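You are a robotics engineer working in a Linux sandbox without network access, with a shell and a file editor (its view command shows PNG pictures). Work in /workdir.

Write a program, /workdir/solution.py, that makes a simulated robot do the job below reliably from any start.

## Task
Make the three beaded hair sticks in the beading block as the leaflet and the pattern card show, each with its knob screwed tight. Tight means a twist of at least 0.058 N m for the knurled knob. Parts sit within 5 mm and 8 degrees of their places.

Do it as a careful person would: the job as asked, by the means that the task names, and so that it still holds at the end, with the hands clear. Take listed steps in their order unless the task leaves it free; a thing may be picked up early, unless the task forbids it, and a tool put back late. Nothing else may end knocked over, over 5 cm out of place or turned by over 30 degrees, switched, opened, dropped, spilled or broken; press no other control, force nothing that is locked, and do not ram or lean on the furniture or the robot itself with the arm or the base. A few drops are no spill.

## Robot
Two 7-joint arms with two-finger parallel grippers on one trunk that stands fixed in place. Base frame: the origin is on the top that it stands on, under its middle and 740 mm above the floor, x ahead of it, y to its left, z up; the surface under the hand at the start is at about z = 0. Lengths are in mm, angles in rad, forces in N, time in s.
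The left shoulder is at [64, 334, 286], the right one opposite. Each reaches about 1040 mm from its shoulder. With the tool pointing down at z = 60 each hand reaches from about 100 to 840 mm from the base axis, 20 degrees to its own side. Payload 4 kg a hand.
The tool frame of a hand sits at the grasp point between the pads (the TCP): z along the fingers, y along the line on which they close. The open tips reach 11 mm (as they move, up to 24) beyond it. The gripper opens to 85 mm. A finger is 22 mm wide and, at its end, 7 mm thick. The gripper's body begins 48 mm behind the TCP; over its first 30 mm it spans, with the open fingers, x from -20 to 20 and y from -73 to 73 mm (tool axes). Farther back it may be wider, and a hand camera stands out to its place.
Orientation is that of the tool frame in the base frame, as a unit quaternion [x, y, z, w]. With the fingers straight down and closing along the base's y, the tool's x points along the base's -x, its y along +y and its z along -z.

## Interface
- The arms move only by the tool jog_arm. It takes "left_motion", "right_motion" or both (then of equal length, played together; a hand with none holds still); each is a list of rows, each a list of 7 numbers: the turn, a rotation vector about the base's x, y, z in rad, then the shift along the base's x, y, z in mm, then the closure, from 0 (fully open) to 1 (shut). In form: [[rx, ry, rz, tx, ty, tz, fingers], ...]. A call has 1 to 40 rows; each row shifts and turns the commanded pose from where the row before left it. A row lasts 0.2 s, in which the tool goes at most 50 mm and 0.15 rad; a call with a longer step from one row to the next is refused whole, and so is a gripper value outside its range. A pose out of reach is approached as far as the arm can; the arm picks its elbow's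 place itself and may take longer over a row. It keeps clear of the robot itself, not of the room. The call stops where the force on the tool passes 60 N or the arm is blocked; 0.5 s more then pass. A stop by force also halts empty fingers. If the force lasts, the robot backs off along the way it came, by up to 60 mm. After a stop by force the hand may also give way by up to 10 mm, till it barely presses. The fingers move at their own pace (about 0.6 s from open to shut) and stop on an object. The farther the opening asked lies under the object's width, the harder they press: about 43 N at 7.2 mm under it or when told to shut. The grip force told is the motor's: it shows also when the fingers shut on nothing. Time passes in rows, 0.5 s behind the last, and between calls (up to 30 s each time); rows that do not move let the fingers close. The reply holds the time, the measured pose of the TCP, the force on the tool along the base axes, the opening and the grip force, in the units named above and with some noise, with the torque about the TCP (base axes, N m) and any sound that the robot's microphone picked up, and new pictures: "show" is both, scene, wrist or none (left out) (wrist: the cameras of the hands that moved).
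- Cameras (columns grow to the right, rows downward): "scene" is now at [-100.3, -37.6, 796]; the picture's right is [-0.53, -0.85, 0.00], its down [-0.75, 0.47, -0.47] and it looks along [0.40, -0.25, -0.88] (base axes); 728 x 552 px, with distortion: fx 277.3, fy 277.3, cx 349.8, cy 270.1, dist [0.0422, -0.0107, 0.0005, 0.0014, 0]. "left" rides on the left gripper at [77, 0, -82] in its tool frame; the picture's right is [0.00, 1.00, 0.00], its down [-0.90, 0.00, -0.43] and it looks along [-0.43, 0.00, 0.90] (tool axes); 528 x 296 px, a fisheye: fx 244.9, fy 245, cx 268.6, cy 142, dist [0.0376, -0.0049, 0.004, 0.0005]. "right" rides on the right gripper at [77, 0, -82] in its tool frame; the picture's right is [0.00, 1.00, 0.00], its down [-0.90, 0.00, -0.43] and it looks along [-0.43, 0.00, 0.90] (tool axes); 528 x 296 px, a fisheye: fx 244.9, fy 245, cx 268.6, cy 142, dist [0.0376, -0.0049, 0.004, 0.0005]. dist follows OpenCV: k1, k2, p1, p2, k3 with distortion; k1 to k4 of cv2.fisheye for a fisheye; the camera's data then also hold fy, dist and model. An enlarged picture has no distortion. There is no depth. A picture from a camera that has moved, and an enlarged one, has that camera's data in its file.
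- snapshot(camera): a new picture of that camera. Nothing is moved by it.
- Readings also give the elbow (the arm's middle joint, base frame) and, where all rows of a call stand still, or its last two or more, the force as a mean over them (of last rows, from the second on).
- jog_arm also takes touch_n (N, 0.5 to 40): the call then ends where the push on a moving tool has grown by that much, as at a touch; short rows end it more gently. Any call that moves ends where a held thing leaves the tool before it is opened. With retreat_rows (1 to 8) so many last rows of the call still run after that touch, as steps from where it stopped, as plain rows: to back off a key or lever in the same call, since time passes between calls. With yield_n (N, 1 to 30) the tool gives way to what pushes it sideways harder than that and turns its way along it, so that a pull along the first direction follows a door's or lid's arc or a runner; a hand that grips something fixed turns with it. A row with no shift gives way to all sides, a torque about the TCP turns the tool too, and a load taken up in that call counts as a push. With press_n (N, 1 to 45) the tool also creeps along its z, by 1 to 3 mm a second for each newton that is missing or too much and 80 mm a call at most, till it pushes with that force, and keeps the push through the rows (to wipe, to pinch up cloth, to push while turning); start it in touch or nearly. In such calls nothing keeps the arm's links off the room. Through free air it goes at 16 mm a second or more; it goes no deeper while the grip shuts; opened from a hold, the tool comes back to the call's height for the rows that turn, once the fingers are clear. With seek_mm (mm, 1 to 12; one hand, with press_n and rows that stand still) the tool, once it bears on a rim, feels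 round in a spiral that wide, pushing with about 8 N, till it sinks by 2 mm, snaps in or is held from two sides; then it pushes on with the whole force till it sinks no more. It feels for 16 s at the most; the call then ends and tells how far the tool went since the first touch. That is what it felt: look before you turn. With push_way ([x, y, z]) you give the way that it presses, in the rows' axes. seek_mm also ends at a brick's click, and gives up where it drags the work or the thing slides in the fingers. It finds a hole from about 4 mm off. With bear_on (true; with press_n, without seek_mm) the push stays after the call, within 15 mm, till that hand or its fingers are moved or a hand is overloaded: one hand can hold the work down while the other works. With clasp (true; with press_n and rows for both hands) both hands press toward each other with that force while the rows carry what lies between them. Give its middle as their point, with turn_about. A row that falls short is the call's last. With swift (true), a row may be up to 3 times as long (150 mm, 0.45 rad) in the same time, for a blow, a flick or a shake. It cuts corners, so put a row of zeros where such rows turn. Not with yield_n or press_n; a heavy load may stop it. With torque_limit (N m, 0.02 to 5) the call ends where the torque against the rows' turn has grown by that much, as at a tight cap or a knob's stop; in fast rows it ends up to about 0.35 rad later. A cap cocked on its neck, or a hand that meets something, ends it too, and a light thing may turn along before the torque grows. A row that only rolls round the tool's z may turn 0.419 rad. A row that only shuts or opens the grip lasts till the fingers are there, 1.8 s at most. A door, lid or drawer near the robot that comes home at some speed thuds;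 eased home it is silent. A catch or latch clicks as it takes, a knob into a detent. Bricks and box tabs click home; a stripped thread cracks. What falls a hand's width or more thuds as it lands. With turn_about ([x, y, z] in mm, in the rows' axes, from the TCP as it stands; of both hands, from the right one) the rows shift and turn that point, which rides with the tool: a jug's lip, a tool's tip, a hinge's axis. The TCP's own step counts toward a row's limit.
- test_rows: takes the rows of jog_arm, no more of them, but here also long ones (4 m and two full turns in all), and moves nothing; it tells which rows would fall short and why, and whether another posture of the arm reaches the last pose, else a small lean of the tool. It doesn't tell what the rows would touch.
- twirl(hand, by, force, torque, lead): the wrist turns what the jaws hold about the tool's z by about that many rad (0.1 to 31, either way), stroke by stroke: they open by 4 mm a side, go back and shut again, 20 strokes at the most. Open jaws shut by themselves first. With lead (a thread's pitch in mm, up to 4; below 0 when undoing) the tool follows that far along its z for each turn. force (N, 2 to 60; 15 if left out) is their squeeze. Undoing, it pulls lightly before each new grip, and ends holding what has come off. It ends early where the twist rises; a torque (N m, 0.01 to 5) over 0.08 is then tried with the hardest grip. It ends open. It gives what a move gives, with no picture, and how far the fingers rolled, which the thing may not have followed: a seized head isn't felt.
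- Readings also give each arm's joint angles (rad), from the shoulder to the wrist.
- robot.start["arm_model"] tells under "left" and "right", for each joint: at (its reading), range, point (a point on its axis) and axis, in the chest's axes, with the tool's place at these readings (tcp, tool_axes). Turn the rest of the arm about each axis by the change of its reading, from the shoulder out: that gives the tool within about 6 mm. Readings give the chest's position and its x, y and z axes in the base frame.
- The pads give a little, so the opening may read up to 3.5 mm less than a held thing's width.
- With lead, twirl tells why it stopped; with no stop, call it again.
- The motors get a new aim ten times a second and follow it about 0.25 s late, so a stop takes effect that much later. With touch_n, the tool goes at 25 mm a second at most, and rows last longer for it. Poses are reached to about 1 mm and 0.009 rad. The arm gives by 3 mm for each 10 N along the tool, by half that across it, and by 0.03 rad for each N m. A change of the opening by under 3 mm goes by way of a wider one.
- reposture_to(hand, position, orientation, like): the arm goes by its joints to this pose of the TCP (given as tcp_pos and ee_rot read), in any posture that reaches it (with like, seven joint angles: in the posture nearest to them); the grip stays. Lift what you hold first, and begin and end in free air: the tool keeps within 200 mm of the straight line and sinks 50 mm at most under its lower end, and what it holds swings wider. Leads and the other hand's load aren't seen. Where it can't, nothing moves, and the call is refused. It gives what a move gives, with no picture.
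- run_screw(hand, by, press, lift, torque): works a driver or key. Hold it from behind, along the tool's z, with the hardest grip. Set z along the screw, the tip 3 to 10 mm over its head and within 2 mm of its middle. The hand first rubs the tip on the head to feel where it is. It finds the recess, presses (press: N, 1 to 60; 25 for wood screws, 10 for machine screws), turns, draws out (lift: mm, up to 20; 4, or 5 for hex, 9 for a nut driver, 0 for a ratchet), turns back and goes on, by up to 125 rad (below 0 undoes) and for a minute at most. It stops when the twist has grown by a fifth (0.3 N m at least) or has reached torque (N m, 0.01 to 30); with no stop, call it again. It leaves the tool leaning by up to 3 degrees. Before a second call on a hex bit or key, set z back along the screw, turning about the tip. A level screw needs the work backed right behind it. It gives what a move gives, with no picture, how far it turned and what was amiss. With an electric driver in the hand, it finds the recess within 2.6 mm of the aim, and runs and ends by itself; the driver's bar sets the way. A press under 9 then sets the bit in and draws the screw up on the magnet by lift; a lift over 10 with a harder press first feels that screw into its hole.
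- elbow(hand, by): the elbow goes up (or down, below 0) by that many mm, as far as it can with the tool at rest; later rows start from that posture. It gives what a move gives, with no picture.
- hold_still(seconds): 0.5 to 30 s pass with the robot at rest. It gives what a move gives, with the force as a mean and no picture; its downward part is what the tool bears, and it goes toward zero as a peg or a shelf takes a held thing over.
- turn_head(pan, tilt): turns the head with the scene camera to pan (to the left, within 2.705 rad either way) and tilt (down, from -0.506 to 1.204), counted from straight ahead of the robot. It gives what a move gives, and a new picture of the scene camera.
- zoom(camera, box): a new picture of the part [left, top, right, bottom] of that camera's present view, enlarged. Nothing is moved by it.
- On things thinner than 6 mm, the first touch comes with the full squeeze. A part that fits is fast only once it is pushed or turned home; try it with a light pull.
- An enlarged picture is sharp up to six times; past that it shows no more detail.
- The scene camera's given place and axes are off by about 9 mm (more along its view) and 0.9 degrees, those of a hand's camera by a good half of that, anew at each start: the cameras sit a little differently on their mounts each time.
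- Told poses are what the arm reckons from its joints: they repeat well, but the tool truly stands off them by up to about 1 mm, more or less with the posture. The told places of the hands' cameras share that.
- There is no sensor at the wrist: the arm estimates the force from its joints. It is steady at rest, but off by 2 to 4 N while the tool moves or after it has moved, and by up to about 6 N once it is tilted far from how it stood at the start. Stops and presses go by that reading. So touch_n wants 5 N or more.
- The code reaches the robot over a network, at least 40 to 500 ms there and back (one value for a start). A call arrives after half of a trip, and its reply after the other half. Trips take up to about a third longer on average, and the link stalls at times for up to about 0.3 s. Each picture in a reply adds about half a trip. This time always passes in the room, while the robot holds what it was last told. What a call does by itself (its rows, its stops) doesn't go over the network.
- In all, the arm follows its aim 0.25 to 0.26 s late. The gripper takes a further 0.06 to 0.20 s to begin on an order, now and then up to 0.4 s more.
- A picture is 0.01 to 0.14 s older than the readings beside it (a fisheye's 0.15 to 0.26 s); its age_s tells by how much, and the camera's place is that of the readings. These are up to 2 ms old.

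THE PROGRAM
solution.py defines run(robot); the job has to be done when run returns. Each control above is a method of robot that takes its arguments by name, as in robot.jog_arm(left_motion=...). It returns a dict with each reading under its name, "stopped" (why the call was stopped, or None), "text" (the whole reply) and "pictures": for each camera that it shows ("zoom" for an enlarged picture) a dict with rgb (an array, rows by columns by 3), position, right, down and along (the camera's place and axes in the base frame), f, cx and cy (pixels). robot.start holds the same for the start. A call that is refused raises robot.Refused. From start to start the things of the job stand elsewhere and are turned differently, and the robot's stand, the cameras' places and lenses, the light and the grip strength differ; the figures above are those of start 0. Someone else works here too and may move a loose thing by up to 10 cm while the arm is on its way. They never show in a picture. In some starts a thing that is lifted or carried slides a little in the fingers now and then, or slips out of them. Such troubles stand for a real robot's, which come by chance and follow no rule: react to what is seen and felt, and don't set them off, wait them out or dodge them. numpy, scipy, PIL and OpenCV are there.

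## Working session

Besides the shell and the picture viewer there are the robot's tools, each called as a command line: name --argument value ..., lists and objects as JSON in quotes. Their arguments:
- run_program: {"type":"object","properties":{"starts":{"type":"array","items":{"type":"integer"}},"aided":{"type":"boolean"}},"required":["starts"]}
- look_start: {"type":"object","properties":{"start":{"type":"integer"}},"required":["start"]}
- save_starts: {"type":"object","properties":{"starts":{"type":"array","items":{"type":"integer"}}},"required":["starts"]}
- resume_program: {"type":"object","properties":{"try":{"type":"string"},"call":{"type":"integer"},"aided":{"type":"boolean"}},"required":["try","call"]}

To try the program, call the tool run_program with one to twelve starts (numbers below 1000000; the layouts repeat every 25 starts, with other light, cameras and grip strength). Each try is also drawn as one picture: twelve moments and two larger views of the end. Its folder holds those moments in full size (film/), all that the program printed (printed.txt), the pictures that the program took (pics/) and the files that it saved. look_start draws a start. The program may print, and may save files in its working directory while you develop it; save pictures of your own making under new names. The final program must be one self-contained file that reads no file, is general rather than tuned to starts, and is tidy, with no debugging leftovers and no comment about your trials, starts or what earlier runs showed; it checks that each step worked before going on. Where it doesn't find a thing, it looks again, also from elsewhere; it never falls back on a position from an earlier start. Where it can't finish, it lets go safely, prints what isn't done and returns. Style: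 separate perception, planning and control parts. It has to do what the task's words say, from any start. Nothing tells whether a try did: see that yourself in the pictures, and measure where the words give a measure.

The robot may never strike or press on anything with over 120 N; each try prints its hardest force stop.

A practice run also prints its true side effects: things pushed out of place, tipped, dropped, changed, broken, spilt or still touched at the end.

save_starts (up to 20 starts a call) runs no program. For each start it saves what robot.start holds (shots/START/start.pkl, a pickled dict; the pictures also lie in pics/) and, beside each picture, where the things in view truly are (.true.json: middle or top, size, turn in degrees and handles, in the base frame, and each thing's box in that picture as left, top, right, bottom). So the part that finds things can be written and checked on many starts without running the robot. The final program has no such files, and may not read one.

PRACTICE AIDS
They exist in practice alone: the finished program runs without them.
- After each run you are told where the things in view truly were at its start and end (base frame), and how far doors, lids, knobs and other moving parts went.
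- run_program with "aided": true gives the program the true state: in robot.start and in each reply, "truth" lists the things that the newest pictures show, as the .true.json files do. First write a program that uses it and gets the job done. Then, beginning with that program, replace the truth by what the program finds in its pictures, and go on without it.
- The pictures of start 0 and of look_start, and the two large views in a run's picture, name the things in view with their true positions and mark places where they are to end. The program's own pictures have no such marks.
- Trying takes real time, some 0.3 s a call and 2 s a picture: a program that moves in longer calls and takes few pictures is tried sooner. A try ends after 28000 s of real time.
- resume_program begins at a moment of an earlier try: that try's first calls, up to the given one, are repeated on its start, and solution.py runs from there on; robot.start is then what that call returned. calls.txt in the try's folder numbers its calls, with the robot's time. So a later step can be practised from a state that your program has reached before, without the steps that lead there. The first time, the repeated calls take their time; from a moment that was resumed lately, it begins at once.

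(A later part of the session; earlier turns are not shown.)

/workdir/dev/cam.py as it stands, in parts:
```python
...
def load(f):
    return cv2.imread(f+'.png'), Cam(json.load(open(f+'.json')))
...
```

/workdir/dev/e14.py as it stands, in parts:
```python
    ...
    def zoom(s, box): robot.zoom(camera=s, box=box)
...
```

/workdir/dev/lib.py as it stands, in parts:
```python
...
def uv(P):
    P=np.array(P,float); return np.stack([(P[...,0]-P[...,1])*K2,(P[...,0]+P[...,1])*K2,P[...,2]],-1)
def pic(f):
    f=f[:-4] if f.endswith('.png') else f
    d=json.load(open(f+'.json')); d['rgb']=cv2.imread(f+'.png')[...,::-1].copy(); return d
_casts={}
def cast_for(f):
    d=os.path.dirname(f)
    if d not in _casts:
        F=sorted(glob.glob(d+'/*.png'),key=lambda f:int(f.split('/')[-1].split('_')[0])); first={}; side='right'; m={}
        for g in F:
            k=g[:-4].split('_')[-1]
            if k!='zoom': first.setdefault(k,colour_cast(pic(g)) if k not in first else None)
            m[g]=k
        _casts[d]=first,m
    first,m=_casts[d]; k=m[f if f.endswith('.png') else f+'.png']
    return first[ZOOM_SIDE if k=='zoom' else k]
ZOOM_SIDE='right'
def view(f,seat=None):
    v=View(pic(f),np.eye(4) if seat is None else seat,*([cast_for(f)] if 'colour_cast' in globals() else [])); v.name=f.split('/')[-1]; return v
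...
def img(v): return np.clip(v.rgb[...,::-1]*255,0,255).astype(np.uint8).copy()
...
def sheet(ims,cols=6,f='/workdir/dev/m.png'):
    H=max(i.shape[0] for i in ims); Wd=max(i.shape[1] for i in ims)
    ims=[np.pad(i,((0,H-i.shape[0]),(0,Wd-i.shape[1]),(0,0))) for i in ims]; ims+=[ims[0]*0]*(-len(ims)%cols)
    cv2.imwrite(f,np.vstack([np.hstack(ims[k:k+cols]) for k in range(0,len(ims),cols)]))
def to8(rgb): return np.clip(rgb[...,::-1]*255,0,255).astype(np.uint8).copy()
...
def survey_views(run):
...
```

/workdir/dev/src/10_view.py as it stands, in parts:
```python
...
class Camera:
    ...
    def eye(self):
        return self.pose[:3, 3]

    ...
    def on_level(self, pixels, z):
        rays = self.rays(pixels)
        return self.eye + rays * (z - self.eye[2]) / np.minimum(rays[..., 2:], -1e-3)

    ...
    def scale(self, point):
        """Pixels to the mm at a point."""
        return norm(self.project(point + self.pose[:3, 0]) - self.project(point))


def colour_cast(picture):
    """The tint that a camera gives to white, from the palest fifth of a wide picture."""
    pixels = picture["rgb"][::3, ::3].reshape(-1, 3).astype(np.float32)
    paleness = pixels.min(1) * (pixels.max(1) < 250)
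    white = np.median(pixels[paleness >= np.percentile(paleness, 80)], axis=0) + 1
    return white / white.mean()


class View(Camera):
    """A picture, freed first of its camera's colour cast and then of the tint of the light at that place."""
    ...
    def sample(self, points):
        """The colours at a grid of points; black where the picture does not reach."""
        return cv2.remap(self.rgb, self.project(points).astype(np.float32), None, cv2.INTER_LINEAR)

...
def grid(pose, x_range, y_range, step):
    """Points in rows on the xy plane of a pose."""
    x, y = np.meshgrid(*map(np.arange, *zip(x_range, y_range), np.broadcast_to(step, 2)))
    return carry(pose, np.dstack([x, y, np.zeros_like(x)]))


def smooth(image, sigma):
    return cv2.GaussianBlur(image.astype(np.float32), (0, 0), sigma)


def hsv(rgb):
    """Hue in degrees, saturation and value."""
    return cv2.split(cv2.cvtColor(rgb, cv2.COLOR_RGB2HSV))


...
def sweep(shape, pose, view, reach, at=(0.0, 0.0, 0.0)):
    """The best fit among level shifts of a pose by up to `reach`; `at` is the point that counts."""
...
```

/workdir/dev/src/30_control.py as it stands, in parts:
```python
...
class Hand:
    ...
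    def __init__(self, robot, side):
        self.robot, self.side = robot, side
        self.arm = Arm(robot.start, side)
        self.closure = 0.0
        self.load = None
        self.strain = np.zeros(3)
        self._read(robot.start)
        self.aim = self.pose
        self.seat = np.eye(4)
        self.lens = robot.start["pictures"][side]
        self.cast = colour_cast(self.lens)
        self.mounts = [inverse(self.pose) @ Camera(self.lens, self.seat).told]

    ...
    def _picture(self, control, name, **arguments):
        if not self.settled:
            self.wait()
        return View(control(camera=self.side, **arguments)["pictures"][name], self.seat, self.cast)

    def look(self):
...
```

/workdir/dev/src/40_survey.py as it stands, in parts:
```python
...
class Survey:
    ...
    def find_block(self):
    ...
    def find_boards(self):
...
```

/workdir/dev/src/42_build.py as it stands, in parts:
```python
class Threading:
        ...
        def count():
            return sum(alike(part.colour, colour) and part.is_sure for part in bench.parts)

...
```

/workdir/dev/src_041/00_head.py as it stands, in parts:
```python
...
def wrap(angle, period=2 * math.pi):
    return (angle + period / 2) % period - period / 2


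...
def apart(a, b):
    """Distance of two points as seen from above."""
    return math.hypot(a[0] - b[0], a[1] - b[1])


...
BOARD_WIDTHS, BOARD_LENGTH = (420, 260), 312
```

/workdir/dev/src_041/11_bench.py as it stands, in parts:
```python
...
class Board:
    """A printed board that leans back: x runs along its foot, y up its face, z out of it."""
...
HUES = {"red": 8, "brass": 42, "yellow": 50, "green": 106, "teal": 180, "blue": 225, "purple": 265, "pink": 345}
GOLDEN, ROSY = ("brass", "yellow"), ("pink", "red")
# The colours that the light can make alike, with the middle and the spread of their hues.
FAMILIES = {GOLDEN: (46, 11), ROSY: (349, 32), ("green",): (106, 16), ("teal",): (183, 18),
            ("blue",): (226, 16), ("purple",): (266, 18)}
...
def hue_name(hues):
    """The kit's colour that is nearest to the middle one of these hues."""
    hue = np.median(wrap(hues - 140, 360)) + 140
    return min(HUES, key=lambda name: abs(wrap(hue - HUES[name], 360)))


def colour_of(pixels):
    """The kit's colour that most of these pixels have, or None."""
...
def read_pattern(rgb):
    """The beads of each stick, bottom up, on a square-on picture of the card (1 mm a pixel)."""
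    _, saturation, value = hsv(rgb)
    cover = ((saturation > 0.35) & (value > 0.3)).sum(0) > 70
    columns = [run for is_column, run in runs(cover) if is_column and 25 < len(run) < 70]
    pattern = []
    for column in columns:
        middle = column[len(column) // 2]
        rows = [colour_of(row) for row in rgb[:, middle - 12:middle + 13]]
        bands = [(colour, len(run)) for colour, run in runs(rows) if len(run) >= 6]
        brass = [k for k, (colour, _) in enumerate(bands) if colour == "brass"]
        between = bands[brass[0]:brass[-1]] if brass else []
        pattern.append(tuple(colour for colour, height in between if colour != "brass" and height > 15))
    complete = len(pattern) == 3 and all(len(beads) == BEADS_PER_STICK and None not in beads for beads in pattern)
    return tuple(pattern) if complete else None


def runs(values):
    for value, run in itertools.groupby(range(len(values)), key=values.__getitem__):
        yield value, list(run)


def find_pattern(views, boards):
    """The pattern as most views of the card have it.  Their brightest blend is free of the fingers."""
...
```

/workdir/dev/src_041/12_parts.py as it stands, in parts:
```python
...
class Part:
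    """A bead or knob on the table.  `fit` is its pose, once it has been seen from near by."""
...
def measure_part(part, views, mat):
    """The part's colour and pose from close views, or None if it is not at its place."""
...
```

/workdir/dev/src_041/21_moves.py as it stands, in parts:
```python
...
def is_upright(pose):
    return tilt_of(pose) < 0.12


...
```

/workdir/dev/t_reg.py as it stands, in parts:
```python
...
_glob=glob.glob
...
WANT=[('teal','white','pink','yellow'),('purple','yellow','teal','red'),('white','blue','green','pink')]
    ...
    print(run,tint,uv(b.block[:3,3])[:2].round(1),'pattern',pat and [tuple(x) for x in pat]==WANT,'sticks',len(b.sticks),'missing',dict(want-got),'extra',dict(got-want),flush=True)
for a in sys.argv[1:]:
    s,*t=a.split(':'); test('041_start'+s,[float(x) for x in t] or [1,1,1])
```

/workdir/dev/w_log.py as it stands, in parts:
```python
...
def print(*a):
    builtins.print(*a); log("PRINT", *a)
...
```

```bash
cd /workdir; for d in runs/041_* runs/037_* runs/035_* runs/036_*; do echo "$d $(stat -c %y $d/solution.py | cut -c12-19) $(stat -c %y $d/film.png | cut -c12-19) $(stat -c %y $(ls $d/pics/*.png | head -1) | cut -c12-19) $(tail -1 $d/calls.txt | cut -c1-20)"; done
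```

```text
runs/041_start13 03:23:40 00:00:00 00:00:00 798 1513.1 s jog_arm
runs/041_start15 03:23:10 00:00:00 00:00:00 807 1646.5 s jog_arm
runs/041_start20 03:23:41 00:00:00 00:00:00 730 1483.3 s jog_arm
runs/041_start21 03:24:12 00:00:00 00:00:00 770 1532.7 s jog_arm
runs/041_start22 03:23:38 00:00:00 00:00:00 730 1459.9 s jog_arm
runs/041_start23 03:24:12 00:00:00 00:00:00 781 1525.2 s jog_arm
runs/041_start24 03:23:11 00:00:00 00:00:00 849 1659.3 s jog_arm
runs/041_start50 03:23:40 00:00:00 00:00:00 795 1551.0 s jog_arm
runs/041_start52 03:23:11 00:00:00 00:00:00 597 967.5 s jog_arm
runs/041_start57 03:24:10 00:00:00 00:00:00 744 1630.3 s jog_arm
runs/041_start59 03:24:09 00:00:00 00:00:00 799 1611.7 s jog_arm
runs/041_start89 03:23:10 00:00:00 00:00:00 992 2256.6 s jog_arm
runs/037_start18 00:12:14 00:00:00 00:00:00 779 1362.4 s jog_arm
runs/037_start19 00:12:32 00:00:00 00:00:00 817 1614.8 s jog_arm
runs/037_start26 00:12:34 00:00:00 00:00:00 725 1294.7 s jog_arm
runs/037_start27 00:12:10 00:00:00 00:00:00 904 1806.1 s jog_arm
runs/037_start29 00:12:32 00:00:00 00:00:00 833 1723.8 s jog_arm
runs/037_start35 00:12:13 00:00:00 00:00:00 795 1409.0 s jog_arm
runs/037_start42 00:12:34 00:00:00 00:00:00 723 1412.6 s jog_arm
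runs/037_start64 00:12:13 00:00:00 00:00:00 751 1358.5 s jog_arm
runs/035_start28 22:06:38 00:00:00 00:00:00 854 1635.3 s jog_arm
runs/035_start29 22:06:40 00:00:00 00:00:00 1087 2189.7 s jog_ar
runs/035_start30 22:06:39 00:00:00 00:00:00 895 1537.9 s jog_arm
runs/035_start31 22:06:39 00:00:00 00:00:00 960 1600.0 s jog_arm
runs/036_*    
stat: cannot statx 'runs/036_*/solution.py': No such file or directory
stat: cannot statx 'runs/036_*/film.png': No such file or directory
ls: cannot access 'runs/036_*/pics/*.png': No such file or directory
stat: missing operand
Try 'stat --help' for more information.
tail: cannot open 'runs/036_*/calls.txt' for reading: No such file or directory
```

save_starts --starts '[301,302,303,304,305,306,307,308,309,310,311,312,313,315,316,317,318,319,320,321]'

```text
shots/301: start.pkl, pics/000_scene.true.json, pics/000_right.true.json, pics/000_left.true.json
shots/302: start.pkl, pics/000_scene.true.json, pics/000_right.true.json, pics/000_left.true.json
shots/303: start.pkl, pics/000_scene.true.json, pics/000_right.true.json, pics/000_left.true.json
shots/304: start.pkl, pics/000_scene.true.json, pics/000_right.true.json, pics/000_left.true.json
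shots/305: start.pkl, pics/000_scene.true.json, pics/000_right.true.json, pics/000_left.true.json
shots/306: start.pkl, pics/000_scene.true.json, pics/000_right.true.json, pics/000_left.true.json
shots/307: start.pkl, pics/000_scene.true.json, pics/000_right.true.json, pics/000_left.true.json
shots/308: start.pkl, pics/000_scene.true.json, pics/000_right.true.json, pics/000_left.true.json
shots/309: start.pkl, pics/000_scene.true.json, pics/000_right.true.json, pics/000_left.true.json
shots/310: start.pkl, pics/000_scene.true.json, pics/000_right.true.json, pics/000_left.true.json
shots/311: start.pkl, pics/000_scene.true.json, pics/000_right.true.json, pics/000_left.true.json
shots/312: start.pkl, pics/000_scene.true.json, pics/000_right.true.json, pics/000_left.true.json
shots/313: start.pkl, pics/000_scene.true.json, pics/000_right.true.json, pics/000_left.true.json
shots/315: start.pkl, pics/000_scene.true.json, pics/000_right.true.json, pics/000_left.true.json
shots/316: start.pkl, pics/000_scene.true.json, pics/000_right.true.json, pics/000_left.true.json
shots/317: start.pkl, pics/000_scene.true.json, pics/000_right.true.json, pics/000_left.true.json
shots/318: start.pkl, pics/000_scene.true.json, pics/000_right.true.json, pics/000_left.true.json
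shots/319: start.pkl, pics/000_scene.true.json, pics/000_right.true.json, pics/000_left.true.json
shots/320: start.pkl, pics/000_scene.true.json, pics/000_right.true.json, pics/000_left.true.json
shots/321: start.pkl, pics/000_scene.true.json, pics/000_right.true.json, pics/000_left.true.json
```

```bash
cd /workdir; cat > dev/t_cam.py <<'P'
exec(open('/workdir/dev/lib.py').read())
def stats(p):
    rgb=p['rgb'].astype(np.float32); c=colour_cast(p); g=rgb.mean(2); pale=g>np.percentile(g,70)
    n=np.median(np.abs(g-cv2.medianBlur(g,3))[pale]); n=np.std(np.clip((g-smooth(g,1.5))[pale],-8,8))
    e=lambda s:np.percentile(np.hypot(cv2.Sobel(smooth(g,s),-1,1,0),cv2.Sobel(smooth(g,s),-1,0,1)),99.5)
    return f'{c} sat {1-c.min()/c.max():.2f} top {np.percentile(g,90):3.0f} clip {np.mean(rgb.max(2)>=250):.2f} n {n:.1f} sh {e(.4)/e(2):.2f}'
D=sorted(glob.glob('/workdir/shots/3[0-9][0-9]'))+sorted(glob.glob('/workdir/runs/041_*'))
for d in D:
    P={k:pic(glob.glob(f'{d}/pics/00[0-2]_{k}.png')[0]) for k in('scene','right','left')}
    b=find_block(View(P['scene'],np.eye(4),colour_cast(P['scene'])),(400,-100),650)
    print(d.split('/')[-1][-7:].ljust(7),'R',stats(P['right']),'| L',stats(P['left']),'| blk',None if b is None else uv(b[:3,3])[:2].round())
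P
python dev/t_cam.py
```

```text
301     R [1.06 1.02 0.92] sat 0.13 top 198 clip 0.00 n 3.0 sh 2.42 | L [1.07 1.06 0.87] sat 0.19 top 187 clip 0.00 n 2.8 sh 2.20 | blk [449. -53.]
302     R [1.01 1.02 0.97] sat 0.05 top 173 clip 0.00 n 2.8 sh 2.41 | L [1.04 1.04 0.92] sat 0.11 top 186 clip 0.00 n 2.9 sh 2.47 | blk [445. -46.]
303     R [1.03 1.02 0.96] sat 0.07 top 194 clip 0.00 n 2.8 sh 2.34 | L [0.91 1.06 1.04] sat 0.14 top 126 clip 0.00 n 3.1 sh 2.34 | blk [431. -51.]
304     R [1.02 1.04 0.94] sat 0.10 top 248 clip 0.12 n 2.3 sh 1.97 | L [1.01 1.02 0.97] sat 0.05 top 219 clip 0.00 n 3.3 sh 2.19 | blk [443. -41.]
305     R [1.07 1.04 0.89] sat 0.17 top 247 clip 0.18 n 2.9 sh 2.12 | L [0.92 1.05 1.02] sat 0.12 top 225 clip 0.06 n 3.5 sh 2.70 | blk [428. -34.]
306     R [1.04 1.01 0.95] sat 0.09 top 230 clip 0.02 n 2.7 sh 1.92 | L [1.05 1.03 0.92] sat 0.12 top 169 clip 0.00 n 2.5 sh 1.97 | blk [413. -43.]
307     R [1.06 1.05 0.89] sat 0.16 top 250 clip 0.20 n 2.7 sh 1.96 | L [1.03 1.02 0.95] sat 0.08 top 224 clip 0.00 n 3.2 sh 2.35 | blk [413. -58.]
308     R [1.07 1.01 0.92] sat 0.13 top 226 clip 0.03 n 2.7 sh 2.01 | L [1.04 1.05 0.91] sat 0.13 top 186 clip 0.00 n 2.4 sh 2.18 | blk [425. -49.]
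309     R [1.04 1.03 0.94] sat 0.09 top 197 clip 0.00 n 2.9 sh 2.16 | L [1.06 1.06 0.88] sat 0.17 top 190 clip 0.00 n 2.6 sh 2.21 | blk [442. -29.]
310     R [1.05 1.03 0.92] sat 0.13 top 196 clip 0.00 n 2.6 sh 2.64 | L [1.15 1.06 0.8 ] sat 0.31 top 229 clip 0.10 n 3.0 sh 2.42 | blk [422. -41.]
311     R [1.07 1.   0.93] sat 0.13 top 193 clip 0.00 n 2.4 sh 2.04 | L [1.03 1.01 0.96] sat 0.07 top 187 clip 0.00 n 2.9 sh 2.33 | blk [432. -39.]
312     R [1.   1.02 0.98] sat 0.04 top 198 clip 0.00 n 2.6 sh 2.53 | L [1.01 1.03 0.96] sat 0.07 top 200 clip 0.00 n 2.7 sh 1.96 | blk [447. -43.]
313     R [1.01 1.04 0.95] sat 0.09 top 235 clip 0.06 n 2.8 sh 2.31 | L [1.05 1.02 0.93] sat 0.12 top 207 clip 0.00 n 2.9 sh 2.30 | blk [442. -42.]
315     R [1.06 1.02 0.92] sat 0.13 top 176 clip 0.00 n 2.3 sh 1.86 | L [1.04 1.02 0.94] sat 0.10 top 191 clip 0.00 n 3.2 sh 2.82 | blk [435. -32.]
316     R [1.01 1.02 0.97] sat 0.05 top 229 clip 0.00 n 2.6 sh 2.52 | L [1.03 1.04 0.93] sat 0.10 top 183 clip 0.00 n 2.3 sh 2.21 | blk [413. -43.]
317     R [1.1  0.99 0.91] sat 0.17 top 169 clip 0.00 n 2.4 sh 2.36 | L [0.99 1.03 0.98] sat 0.05 top 224 clip 0.03 n 3.0 sh 2.30 | blk [437. -49.]
318     R [1.02 1.02 0.95] sat 0.07 top 200 clip 0.00 n 2.7 sh 1.97 | L [1.03 1.06 0.91] sat 0.14 top 167 clip 0.00 n 2.7 sh 2.36 | blk [417. -47.]
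319     R [1.07 1.03 0.91] sat 0.15 top 228 clip 0.04 n 2.8 sh 2.28 | L [1.07 1.05 0.88] sat 0.18 top 215 clip 0.00 n 2.7 sh 1.87 | blk [444. -40.]
320     R [1.08 1.04 0.88] sat 0.19 top 214 clip 0.01 n 2.5 sh 2.05 | L [1.04 1.01 0.95] sat 0.09 top 233 clip 0.01 n 3.5 sh 2.34 | blk [435. -37.]
321     R [1.01 1.01 0.97] sat 0.04 top 201 clip 0.00 n 3.0 sh 2.40 | L [1.01 1.   0.99] sat 0.02 top 197 clip 0.00 n 3.1 sh 2.27 | blk [433. -39.]
start13 R [1.01 1.02 0.97] sat 0.05 top 204 clip 0.00 n 2.2 sh 2.54 | L [0.96 1.03 1.  ] sat 0.07 top 205 clip 0.00 n 2.6 sh 2.15 | blk [427. -46.]
start15 R [0.99 1.02 0.99] sat 0.03 top 181 clip 0.00 n 2.4 sh 2.26 | L [0.99 1.04 0.96] sat 0.08 top 197 clip 0.00 n 3.0 sh 2.16 | blk [427. -34.]
start20 R [1.03 1.01 0.96] sat 0.07 top 197 clip 0.00 n 2.1 sh 1.74 | L [1.01 1.04 0.95] sat 0.08 top 197 clip 0.00 n 2.7 sh 2.07 | blk [446. -27.]
start21 R [1.02 1.02 0.95] sat 0.07 top 200 clip 0.00 n 3.0 sh 2.19 | L [1.06 1.05 0.88] sat 0.17 top 178 clip 0.00 n 2.6 sh 1.87 | blk [432. -46.]
start22 R [1.03 1.01 0.96] sat 0.07 top 243 clip 0.12 n 2.7 sh 2.34 | L [0.98 1.01 1.01] sat 0.03 top 218 clip 0.00 n 3.6 sh 3.00 | blk [444. -51.]
start23 R [1.   1.02 0.98] sat 0.04 top 185 clip 0.00 n 2.3 sh 2.10 | L [1.03 1.   0.97] sat 0.06 top 204 clip 0.00 n 3.7 sh 2.86 | blk [441. -30.]
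start24 R [1.03 1.03 0.94] sat 0.08 top 205 clip 0.00 n 2.6 sh 2.38 | L [1.04 1.05 0.91] sat 0.13 top 206 clip 0.00 n 3.3 sh 2.14 | blk [430. -29.]
start50 R [1.01 1.02 0.97] sat 0.04 top 202 clip 0.00 n 2.5 sh 2.32 | L [0.98 1.01 1.01] sat 0.03 top 204 clip 0.00 n 3.2 sh 2.01 | blk [426. -38.]
start52 R [1.13 1.   0.87] sat 0.23 top 221 clip 0.09 n 2.7 sh 1.88 | L [1.03 1.03 0.94] sat 0.09 top 237 clip 0.07 n 2.9 sh 2.61 | blk [421. -50.]
start57 R [1.05 1.02 0.93] sat 0.11 top 200 clip 0.00 n 2.4 sh 1.89 | L [1.02 1.02 0.96] sat 0.06 top 208 clip 0.00 n 3.1 sh 2.29 | blk [435. -38.]
start59 R [1.04 1.03 0.93] sat 0.11 top 187 clip 0.00 n 2.5 sh 2.67 | L [1.07 1.05 0.87] sat 0.18 top 170 clip 0.00 n 2.8 sh 2.48 | blk [431. -37.]
start89 R [1.02 1.02 0.96] sat 0.06 top 202 clip 0.00 n 2.8 sh 2.76 | L [1.04 1.05 0.91] sat 0.14 top 219 clip 0.03 n 2.8 sh 2.25 | blk [422. -42.]
```

```bash
cd /workdir; cat > dev/t_cam2.py <<'P'
exec(open('/workdir/dev/lib.py').read())
ims=[]
for s,k in ((310,'left'),(305,'right'),(307,'right'),(303,'left'),(301,'left')):
    p=pic(f'/workdir/shots/{s}/pics/000_{k}.png'); c=colour_cast(p)
    pal=p['rgb'].min(2)*(p['rgb'].max(2)<250); m=pal>=np.percentile(pal,80)
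    a=p['rgb'][...,::-1].copy(); b=a.copy(); b[m]=(255,0,255)
    ims+=[a,b,img(View(p,np.eye(4),c))]
sheet(ims,3)
P
python dev/t_cam2.py
```

```text
(no output)
```

View /workdir/dev/m.png

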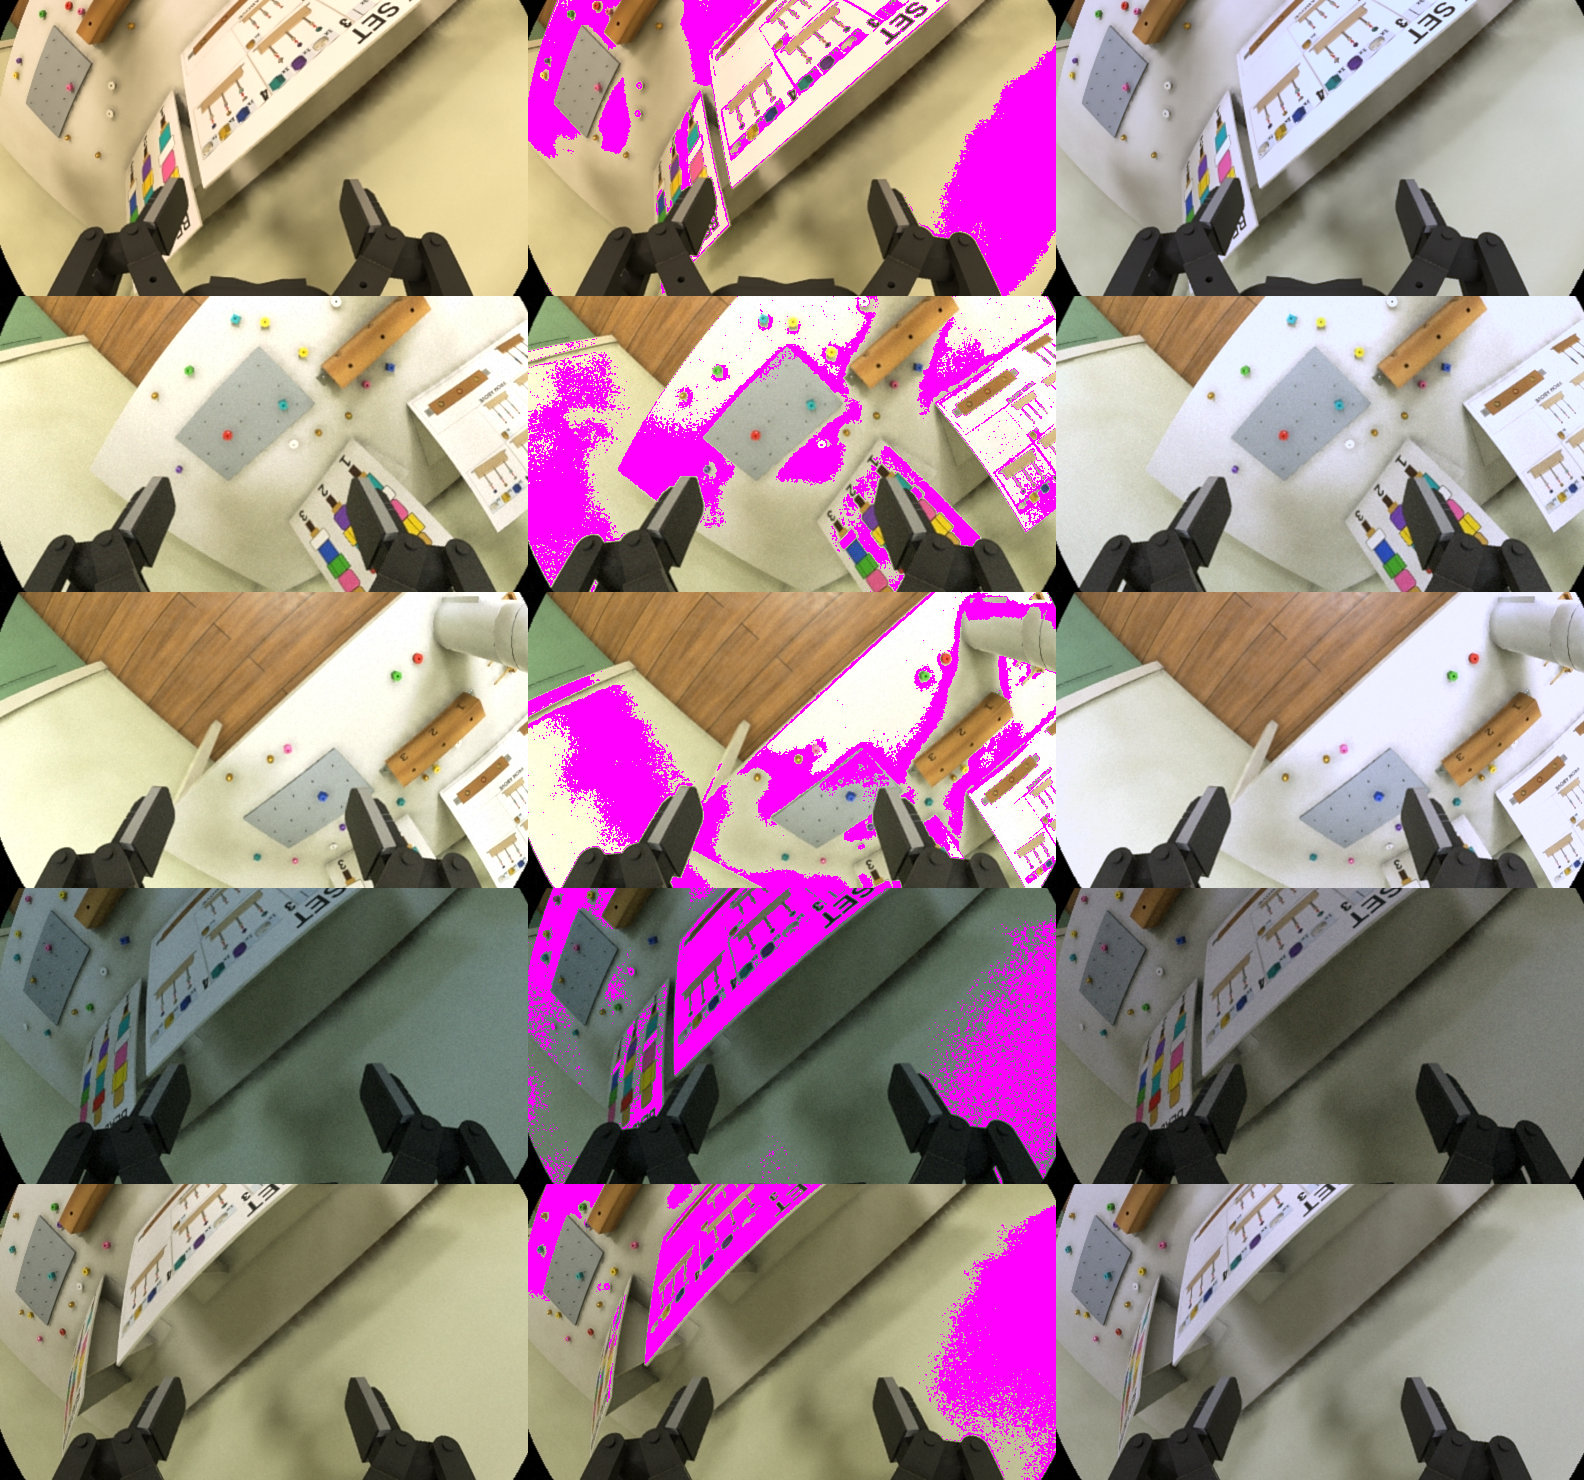

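```bash
cd /workdir; python - <<'P'
def rep(p,a,b):
    s=open(p).read(); assert s.count(a)==1,(p,a); open(p,'w').write(s.replace(a,b))
rep('dev/src/10_view.py','''    """The tint that a camera gives to white, from the palest fifth of a wide picture."""''','''    """How a camera tints white, and dims it if it is a dark one, from the palest fifth of a wide picture."""''')
rep('dev/src/10_view.py','''    return white / white.mean()
''','''    return white / max(white.mean(), 185)
''')
rep('dev/src/30_control.py','''        self.cast = colour_cast(self.lens)
''','''        self.casts = [colour_cast(self.lens)]
''')
rep('dev/src/30_control.py','''        return View(control(camera=self.side, **arguments)["pictures"][name], self.seat, self.cast)
''','''        picture = control(camera=self.side, **arguments)["pictures"][name]
        if name != "zoom":
            self.casts.append(colour_cast(picture))
        return View(picture, self.seat, np.median(self.casts, axis=0))
''')
s=open('dev/lib.py').read()
a=s.index('def cast_for(f):'); b=s.index("ZOOM_SIDE='right'")
s=s[:a]+'''def cast_for(f):
    d=os.path.dirname(f)
    if d not in _casts:
        F=sorted([d+'/'+g for g in os.listdir(d) if g.endswith('.png')],key=lambda f:int(f.split('/')[-1].split('_')[0])); seen={}; m={}
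        for i,g in enumerate(F):
            k=g[:-4].split('_')[-1]
            if k!='zoom' and i<45: seen.setdefault(k,[]).append(colour_cast(pic(g)))
            m[g]=np.median(seen[ZOOM_SIDE if k=='zoom' else k],axis=0)
        _casts[d]=m
    return _casts[d][f if f.endswith('.png') else f+'.png']
'''+s[b:]
open('dev/lib.py','w').write(s)
s=open('dev/t_reg.py').read()
s=s.replace('''for a in sys.argv[1:]:''','''    out=[]; F=sorted(_glob(f'/workdir/runs/{run}/pics/*zoom.png'),key=lambda f:int(f.split('/')[-1].split('_')[0])); used=Counter()
    for f in F:
        if int(f.split('/')[-1].split('_')[0])<200: continue
        v=view(f,S['seats']['right']); c=v.on_level(v.size/2,8); p=min(b.parts,key=lambda p:apart(p.place,c))
        if apart(p.place,c)<9 and 20<v.size[0]/v.scale(c)<90 and used[p]<2 and (p.colour=='white' or ALL):
            used[p]+=1; r=measure_part(Part(p.colour,p.place),[v],b.mat)
            q=r and sweep(r[1].shape,r[1].pose,v,1).quality
            if r is None or r[0]!=p.colour or p.colour=='white' or q<.3: out.append(f"{p.colour}>{r and r[0]} {q or 0:.2f}"+('' if r is None or is_upright(r[1].pose) else 'L')+(' '+f[-12:-9] if r is None else ''))
    print('     ',sum(used.values()),out,flush=True)
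ALL=bool(os.environ.get('ALL'))
for a in sys.argv[1:]:''')
open('dev/t_reg.py','w').write(s)
P
B=1.27:1.27:1.27; D=.6:.6:.6
(time python dev/t_reg.py 52 50:$B 57:$B 89:$B 13:$D 15:$D) > /tmp/a.txt 2>&1 &
python dev/t_reg.py 22 20:$B 21:$B 24:$B 59:$D 23:$D; wait; cat /tmp/a.txt
```

```text
041_start22 [1, 1, 1] [429.9 -40. ] pattern True sticks 3 missing {} extra {}
      2 ['white>white 0.52', 'white>white 0.49']
041_start20 [1.27, 1.27, 1.27] [430.1 -40. ] pattern False sticks 3 missing {} extra {}
      2 ['white>white 0.59', 'white>white 0.58']
041_start21 [1.27, 1.27, 1.27] [429.3 -39.7] pattern False sticks 3 missing {} extra {}
      2 ['white>white 0.53', 'white>white 0.51']
041_start24 [1.27, 1.27, 1.27] [429.9 -39.7] pattern None sticks 4 missing {} extra {}
      2 ['white>white 0.53', 'white>white 0.53']
041_start59 [0.6, 0.6, 0.6] [430.  -39.9] pattern True sticks 3 missing {} extra {}
      2 ['white>white 0.52', 'white>white 0.55']
041_start23 [0.6, 0.6, 0.6] [429.5 -40. ] pattern True sticks 3 missing {} extra {}
      2 ['white>white 0.58', 'white>white 0.54']
041_start52 [1, 1, 1] [429.7 -40.8] pattern True sticks 3 missing {} extra {}
      2 ['white>white 0.55', 'white>white 0.51']
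041_start50 [1.27, 1.27, 1.27] [430.  -40.5] pattern True sticks 3 missing {} extra {'brass': 1}
      2 ['white>white 0.58', 'white>white 0.54']
041_start57 [1.27, 1.27, 1.27] [429.4 -39. ] pattern False sticks 3 missing {} extra {'red': 1}
      2 ['white>white 0.53', 'white>white 0.52']
041_start89 [1.27, 1.27, 1.27] [429.9 -40. ] pattern None sticks 3 missing {} extra {}
      2 ['white>white 0.61', 'white>white 0.58']
041_start13 [0.6, 0.6, 0.6] [429.6 -40.2] pattern True sticks 3 missing {} extra {}
      2 ['white>white 0.54', 'white>white 0.55']
041_start15 [0.6, 0.6, 0.6] [429.6 -40.9] pattern True sticks 3 missing {} extra {}
      2 ['white>white 0.53', 'white>white 0.55']

real	2m4.333s
user	2m2.824s
sys	0m1.645s
```

```bash
cd /workdir; cat > dev/t_card.py <<'P'
import sys; ARGS=sys.argv[1:]; sys.argv=sys.argv[:1]
exec(open('/workdir/dev/t_reg.py').read())
def card(run,tint):
    global TINT
    f=f'/workdir/dev/card_{run}.pkl'
    if not os.path.exists(f):
        TINT=np.ones(3); _casts.clear(); S=survey_views(run); bs=find_boards(S['board']); pickle.dump((S['seats']['right'],[(b.pose,b.width) for b in bs]),open(f,'wb'))
    seat,bs=pickle.load(open(f,'rb')); TINT=np.array(tint); _casts.clear()
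    V=[view(g,seat) for g in sorted(glob.glob(f'/workdir/runs/{run}/pics/*.png'))[3:6]]
    return V,[Board(*b) for b in bs]
if ARGS:
    ims=[]
    for a in ARGS:
        s,*t=a.split(':'); V,bs=card('041_start'+s,[float(x) for x in t] or [1,1,1]); board=min(bs,key=lambda b:b.width)
        points = grid(board.pose, (0, board.width), (0, BOARD_LENGTH), 1)
        pictures = np.array([view.sample(points) for view in V])
        blend = np.take_along_axis(pictures, pictures.max(3, keepdims=True).argmax(0)[None], 0)[0]
        for p in [*pictures,blend]:
            r=read_pattern(p); print(a,r and [x for x,w in zip(r,WANT) if x!=w]); ims.append(to8(p)[::-1])
    sheet(ims,8)
P
python dev/t_card.py 22 20 20:1.27:1.27:1.27 21:1.27:1.27:1.27 24:1.27:1.27:1.27 57:1.27:1.27:1.27
```

```text
22 None
22 []
22 None
22 []
20 None
20 []
20 []
20 []
20:1.27:1.27:1.27 None
20:1.27:1.27:1.27 [('teal', 'white', 'purple', 'yellow')]
20:1.27:1.27:1.27 None
20:1.27:1.27:1.27 None
21:1.27:1.27:1.27 None
21:1.27:1.27:1.27 None
21:1.27:1.27:1.27 None
21:1.27:1.27:1.27 [('teal', 'white', 'purple', 'yellow'), ('white', 'blue', 'green', 'purple')]
24:1.27:1.27:1.27 None
24:1.27:1.27:1.27 []
24:1.27:1.27:1.27 None
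24:1.27:1.27:1.27 None
57:1.27:1.27:1.27 None
57:1.27:1.27:1.27 None
57:1.27:1.27:1.27 [('teal', 'white', 'purple', 'yellow')]
57:1.27:1.27:1.27 None
```

View /workdir/dev/m.png

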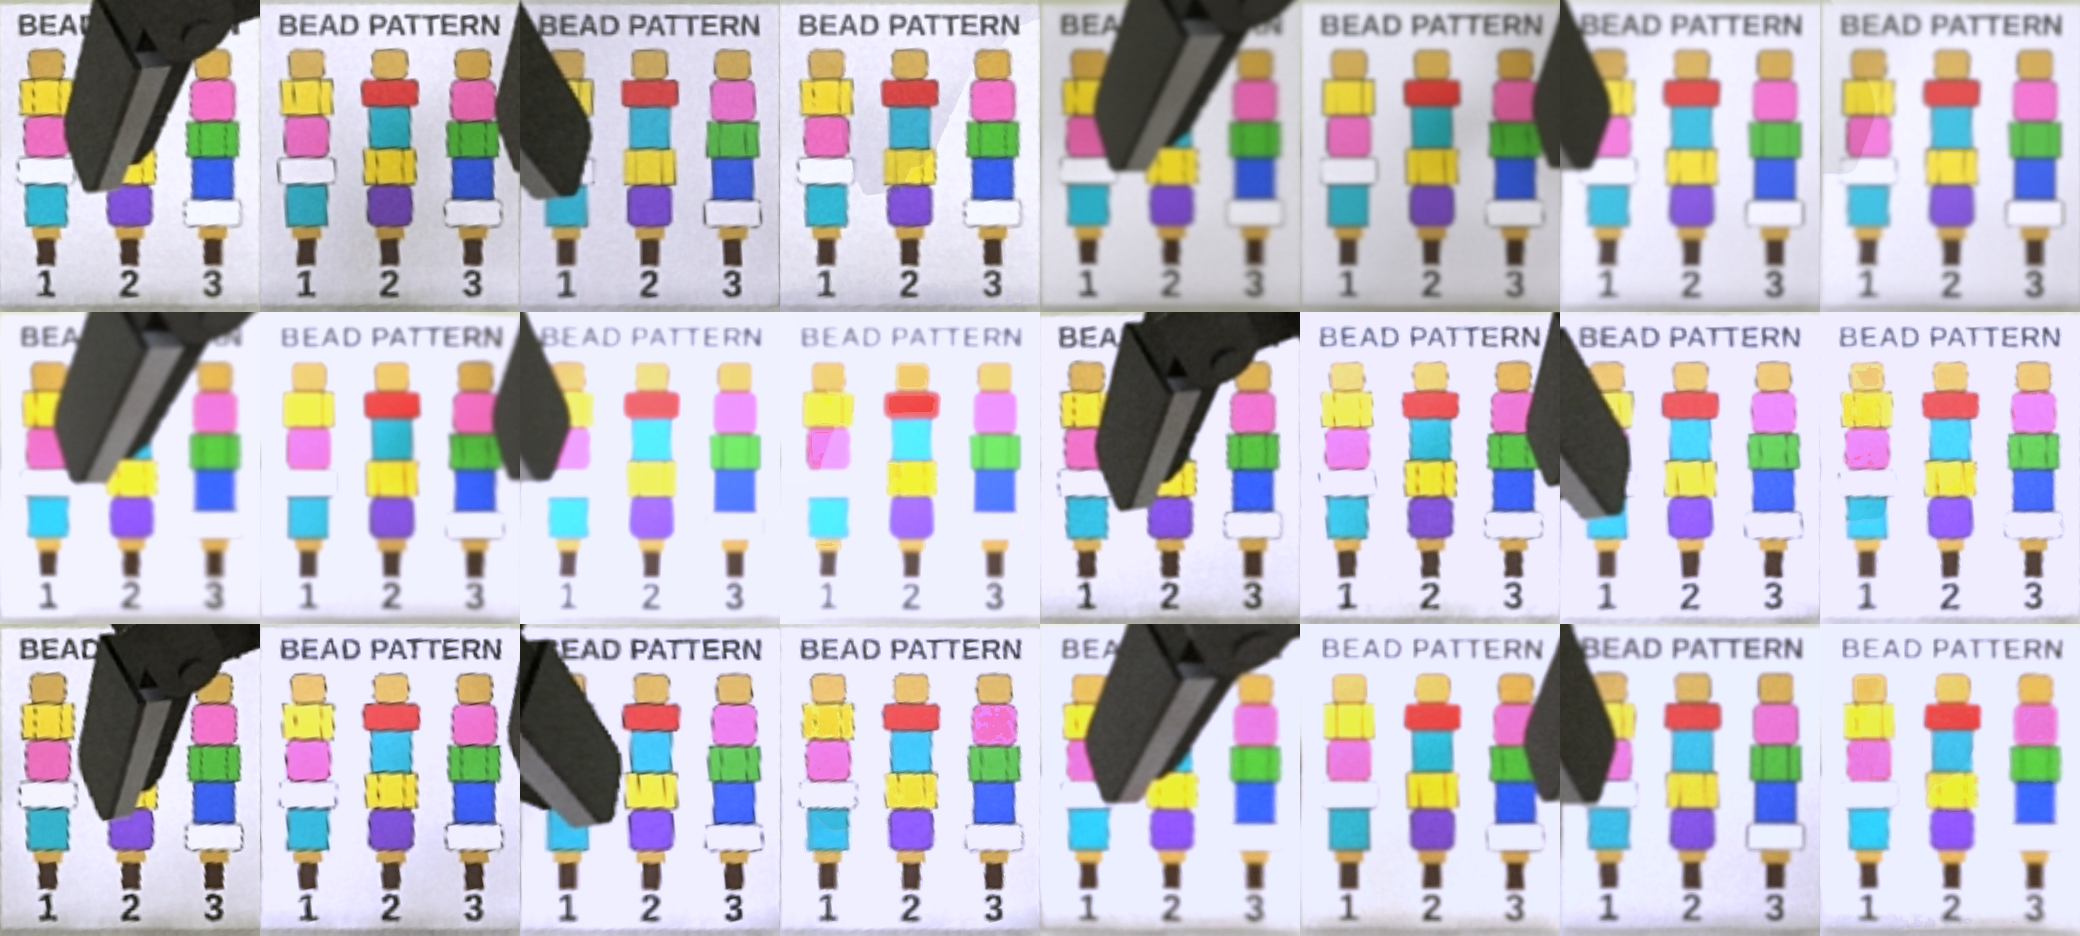

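```bash
cd /workdir; python - <<'P'
def rep(p,a,b):
    s=open(p).read(); assert s.count(a)==1,(p,a); open(p,'w').write(s.replace(a,b))
p='dev/src/11_bench.py'
rep(p,'''    hue = np.median(wrap(hues - 140, 360)) + 140
    return min(HUES, key=lambda name: abs(wrap(hue - HUES[name], 360)))
''','''    hue = np.median(wrap(hues - 140, 360)) + 140
    return min([*HUES.items(), OVERLIT_PINK], key=lambda entry: abs(wrap(hue - entry[1], 360)))[0]
''')
rep(p,'''GOLDEN, ROSY = ("brass", "yellow"), ("pink", "red")
''','''OVERLIT_PINK = "pink", 312
GOLDEN, ROSY = ("brass", "yellow"), ("pink", "red")
''')
rep(p,'ROSY: (349, 32)','ROSY: (341, 40)')
rep(p,'''    """The beads of each stick, bottom up, on a square-on picture of the card (1 mm a pixel)."""
    _, saturation, value = hsv(rgb)
''','''    """The beads of each stick, bottom up, on a square-on picture of the card (1 mm a pixel).

    A knob or a collar is drawn narrower than a yellow bead, which tells them apart in any light.
    """
    paleness = rgb.min(2)
    paper = np.median(rgb[paleness >= np.percentile(paleness, 70)], axis=0) + 0.01
    rgb = rgb * paper.mean() / paper
    _, saturation, value = hsv(rgb)
''')
rep(p,'''        rows = [colour_of(row) for row in rgb[:, middle - 12:middle + 13]]
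''','''        widths = (saturation[:, max(middle - 32, 0):middle + 33] > 0.3).sum(1)
        rows = [("yellow" if width > 44 else "brass") if colour in GOLDEN else colour
                for colour, width in zip(map(colour_of, rgb[:, middle - 12:middle + 13]), widths)]
''')
P
cat > dev/t_card2.py <<'P'
import sys; RUNS=sys.argv[1:]; sys.argv=sys.argv[:1]
exec(open('/workdir/dev/t_card.py').read())
for run in RUNS:
    out=[]
    for t in ([1,1,1],[1.27]*3,[1.45]*3,[.6]*3,[1.3,1.15,1],[.85,1,1.1]):
        V,bs=card(run,t); board=min(bs,key=lambda b:b.width)
        points = grid(board.pose, (0, board.width), (0, BOARD_LENGTH), 1)
        pictures = np.array([view.sample(points) for view in V])
        blend = np.take_along_axis(pictures, pictures.max(3, keepdims=True).argmax(0)[None], 0)[0]
        R=[read_pattern(p) for p in [*pictures,blend]]; pat=find_pattern(V,bs)
        out.append(''.join('-' if r is None else 'o' if list(r)==WANT else 'X' for r in R)+('?' if pat is None else ' ' if list(pat)==WANT else '!'))
        if t==[1,1,1]:
            sat=hsv(pictures[1])[1]; W_=[]
            for c,run_ in runs(((sat > 0.35)).sum(0) > 70):
                if c and 25<len(run_)<70:
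                    m=run_[len(run_)//2]; w=(sat[:,m-32:m+33]>.3).sum(1); cs=[colour_of(r) for r in pictures[1][:,m-12:m+13]]
                    W_+=[f'{c[0]}{int(np.median(w[r]))}' for c,r in runs(cs) if c in GOLDEN and len(r)>5]
    print(run,' '.join(out),' '.join(W_),flush=True)
P
(python dev/t_card2.py 041_start{50,52,57,59,89,13} 037_start{18,19,26,27} > /tmp/a.txt 2>&1 &
python dev/t_card2.py 041_start{15,20,21,22,23,24} 037_start{29,35,42,64}; wait; cat /tmp/a.txt)
```

```text
041_start15 -o-o  -o-o  -o-o  -o-o  -o-o  -o-o  b24 y51 b33 b26 y52 b33 b20 b34
041_start20 -o-o  -o-o  -o--  -oXo  -o-o  -o-o  b23 y51 b32 b23 y52 b33 b10 b19 b33
041_start21 -o-o  -o-o  -o-o  -o-o  -o-o  -o-o  b24 y51 b32 b25 y52 b33 b25 b34
041_start22 -o-o  -o-o  -o-o  -o-o  -o-o  -o-o  b27 y51 b34 b26 y52 b34 b26 b34
041_start23 -o-o  -o-o  -o-o  -o-o  -o-o  -o-o  b10 b25 y52 b33 b16 y53 b34 b14 b35
041_start24 -o-o  -o-o  -o-o  -o-o  -o-o  -o-o  b27 y52 b33 b27 y52 b34 b16 b28 b35
037_start29 -o-o  -o-o  -o-o  -o-o  -o-o  -o-o  b15 y52 b35 b16 y53 b35 b16 b34
037_start35 -o-o  -o-o  -o-o  -o-o  -o-o  -o-o  b26 y51 b33 b14 b26 y53 b35 b15 b35
037_start42 -o-o  -ooo  -ooo  -o-o  -ooo  -o-o  b15 y53 b34 b15 y53 b34 b15 b35
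037_start64 -o-o  -o-o  -o-o  -o-o  -o-o  -o-o  b23 y51 b33 b20 y52 b33 b11 b25 b34
041_start50 -o-o  -o-o  -o-o  -o-o  -o-o  -o-o  b16 b26 y53 b35 b17 y53 b35 b16 b35
041_start52 --oo  --oo  ----? --oo  --oo  --oo  b21 y52 b33 b12 b25 y52 b33
041_start57 -o-o  -o-o  -o-o  -o-o  -o-o  -o-o  b12 b25 y52 b33 b14 y52 b33 b13 b20 b34
041_start59 -o-o  oo-o  oo-o  oo-o  oo-o  oo-o  b26 y52 b34 b26 y52 b34 b14 b28 b34
041_start89 -o-o  -o-o  -o-o  -o-o  -o-o  -o-o  b26 y52 b33 b26 y52 b34 b26 b34
041_start13 -o-o  -o-o  -o-o  -o-o  -o-o  -o-o  b16 y53 b35 b15 y53 b35 b16 b35
037_start18 -o-o  -o-o  -o-o  -o-o  -o-o  -o-o  b25 y51 b34 b27 y52 b34 b26 b34
037_start19 -o-o  -o-o  -o--  -o-o  -o-o  -o-o  b12 b22 y52 b34 b13 b26 y52 b35 b14 b34
037_start26 ---o  ---o  ---o  ---o  ---o  ---o  b16 y53 b35 b14 b27 y53 b35
037_start27 -o-o  -o-o  --Xo! -o-o  -oXo  -o-o  b12 b26 y51 b33 b14 y53 b34 b15 b37
```

```bash
cd /workdir; sed -i "s/V,bs=card('041_start'+s,/V,bs=card(s if '_' in s else '041_start'+s,/" dev/t_card.py; python dev/t_card.py 20:.6:.6:.6 037_start27:1.45:1.45:1.45 037_start27:1.3:1.15:1 52:1.45:1.45:1.45 037_start26 037_start19:1.45:1.45:1.45
```

```text
20:.6:.6:.6 None
20:.6:.6:.6 []
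20:.6:.6:.6 [('teal', 'white', 'pink', 'pink')]
20:.6:.6:.6 []
037_start27:1.45:1.45:1.45 None
037_start27:1.45:1.45:1.45 None
037_start27:1.45:1.45:1.45 [('teal', 'white', 'yellow', 'yellow')]
037_start27:1.45:1.45:1.45 []
037_start27:1.3:1.15:1 None
037_start27:1.3:1.15:1 []
037_start27:1.3:1.15:1 [('teal', 'white', 'yellow', 'yellow')]
037_start27:1.3:1.15:1 []
52:1.45:1.45:1.45 None
52:1.45:1.45:1.45 None
52:1.45:1.45:1.45 None
52:1.45:1.45:1.45 None
037_start26 None
037_start26 None
037_start26 None
037_start26 []
037_start19:1.45:1.45:1.45 None
037_start19:1.45:1.45:1.45 []
037_start19:1.45:1.45:1.45 None
037_start19:1.45:1.45:1.45 None
```

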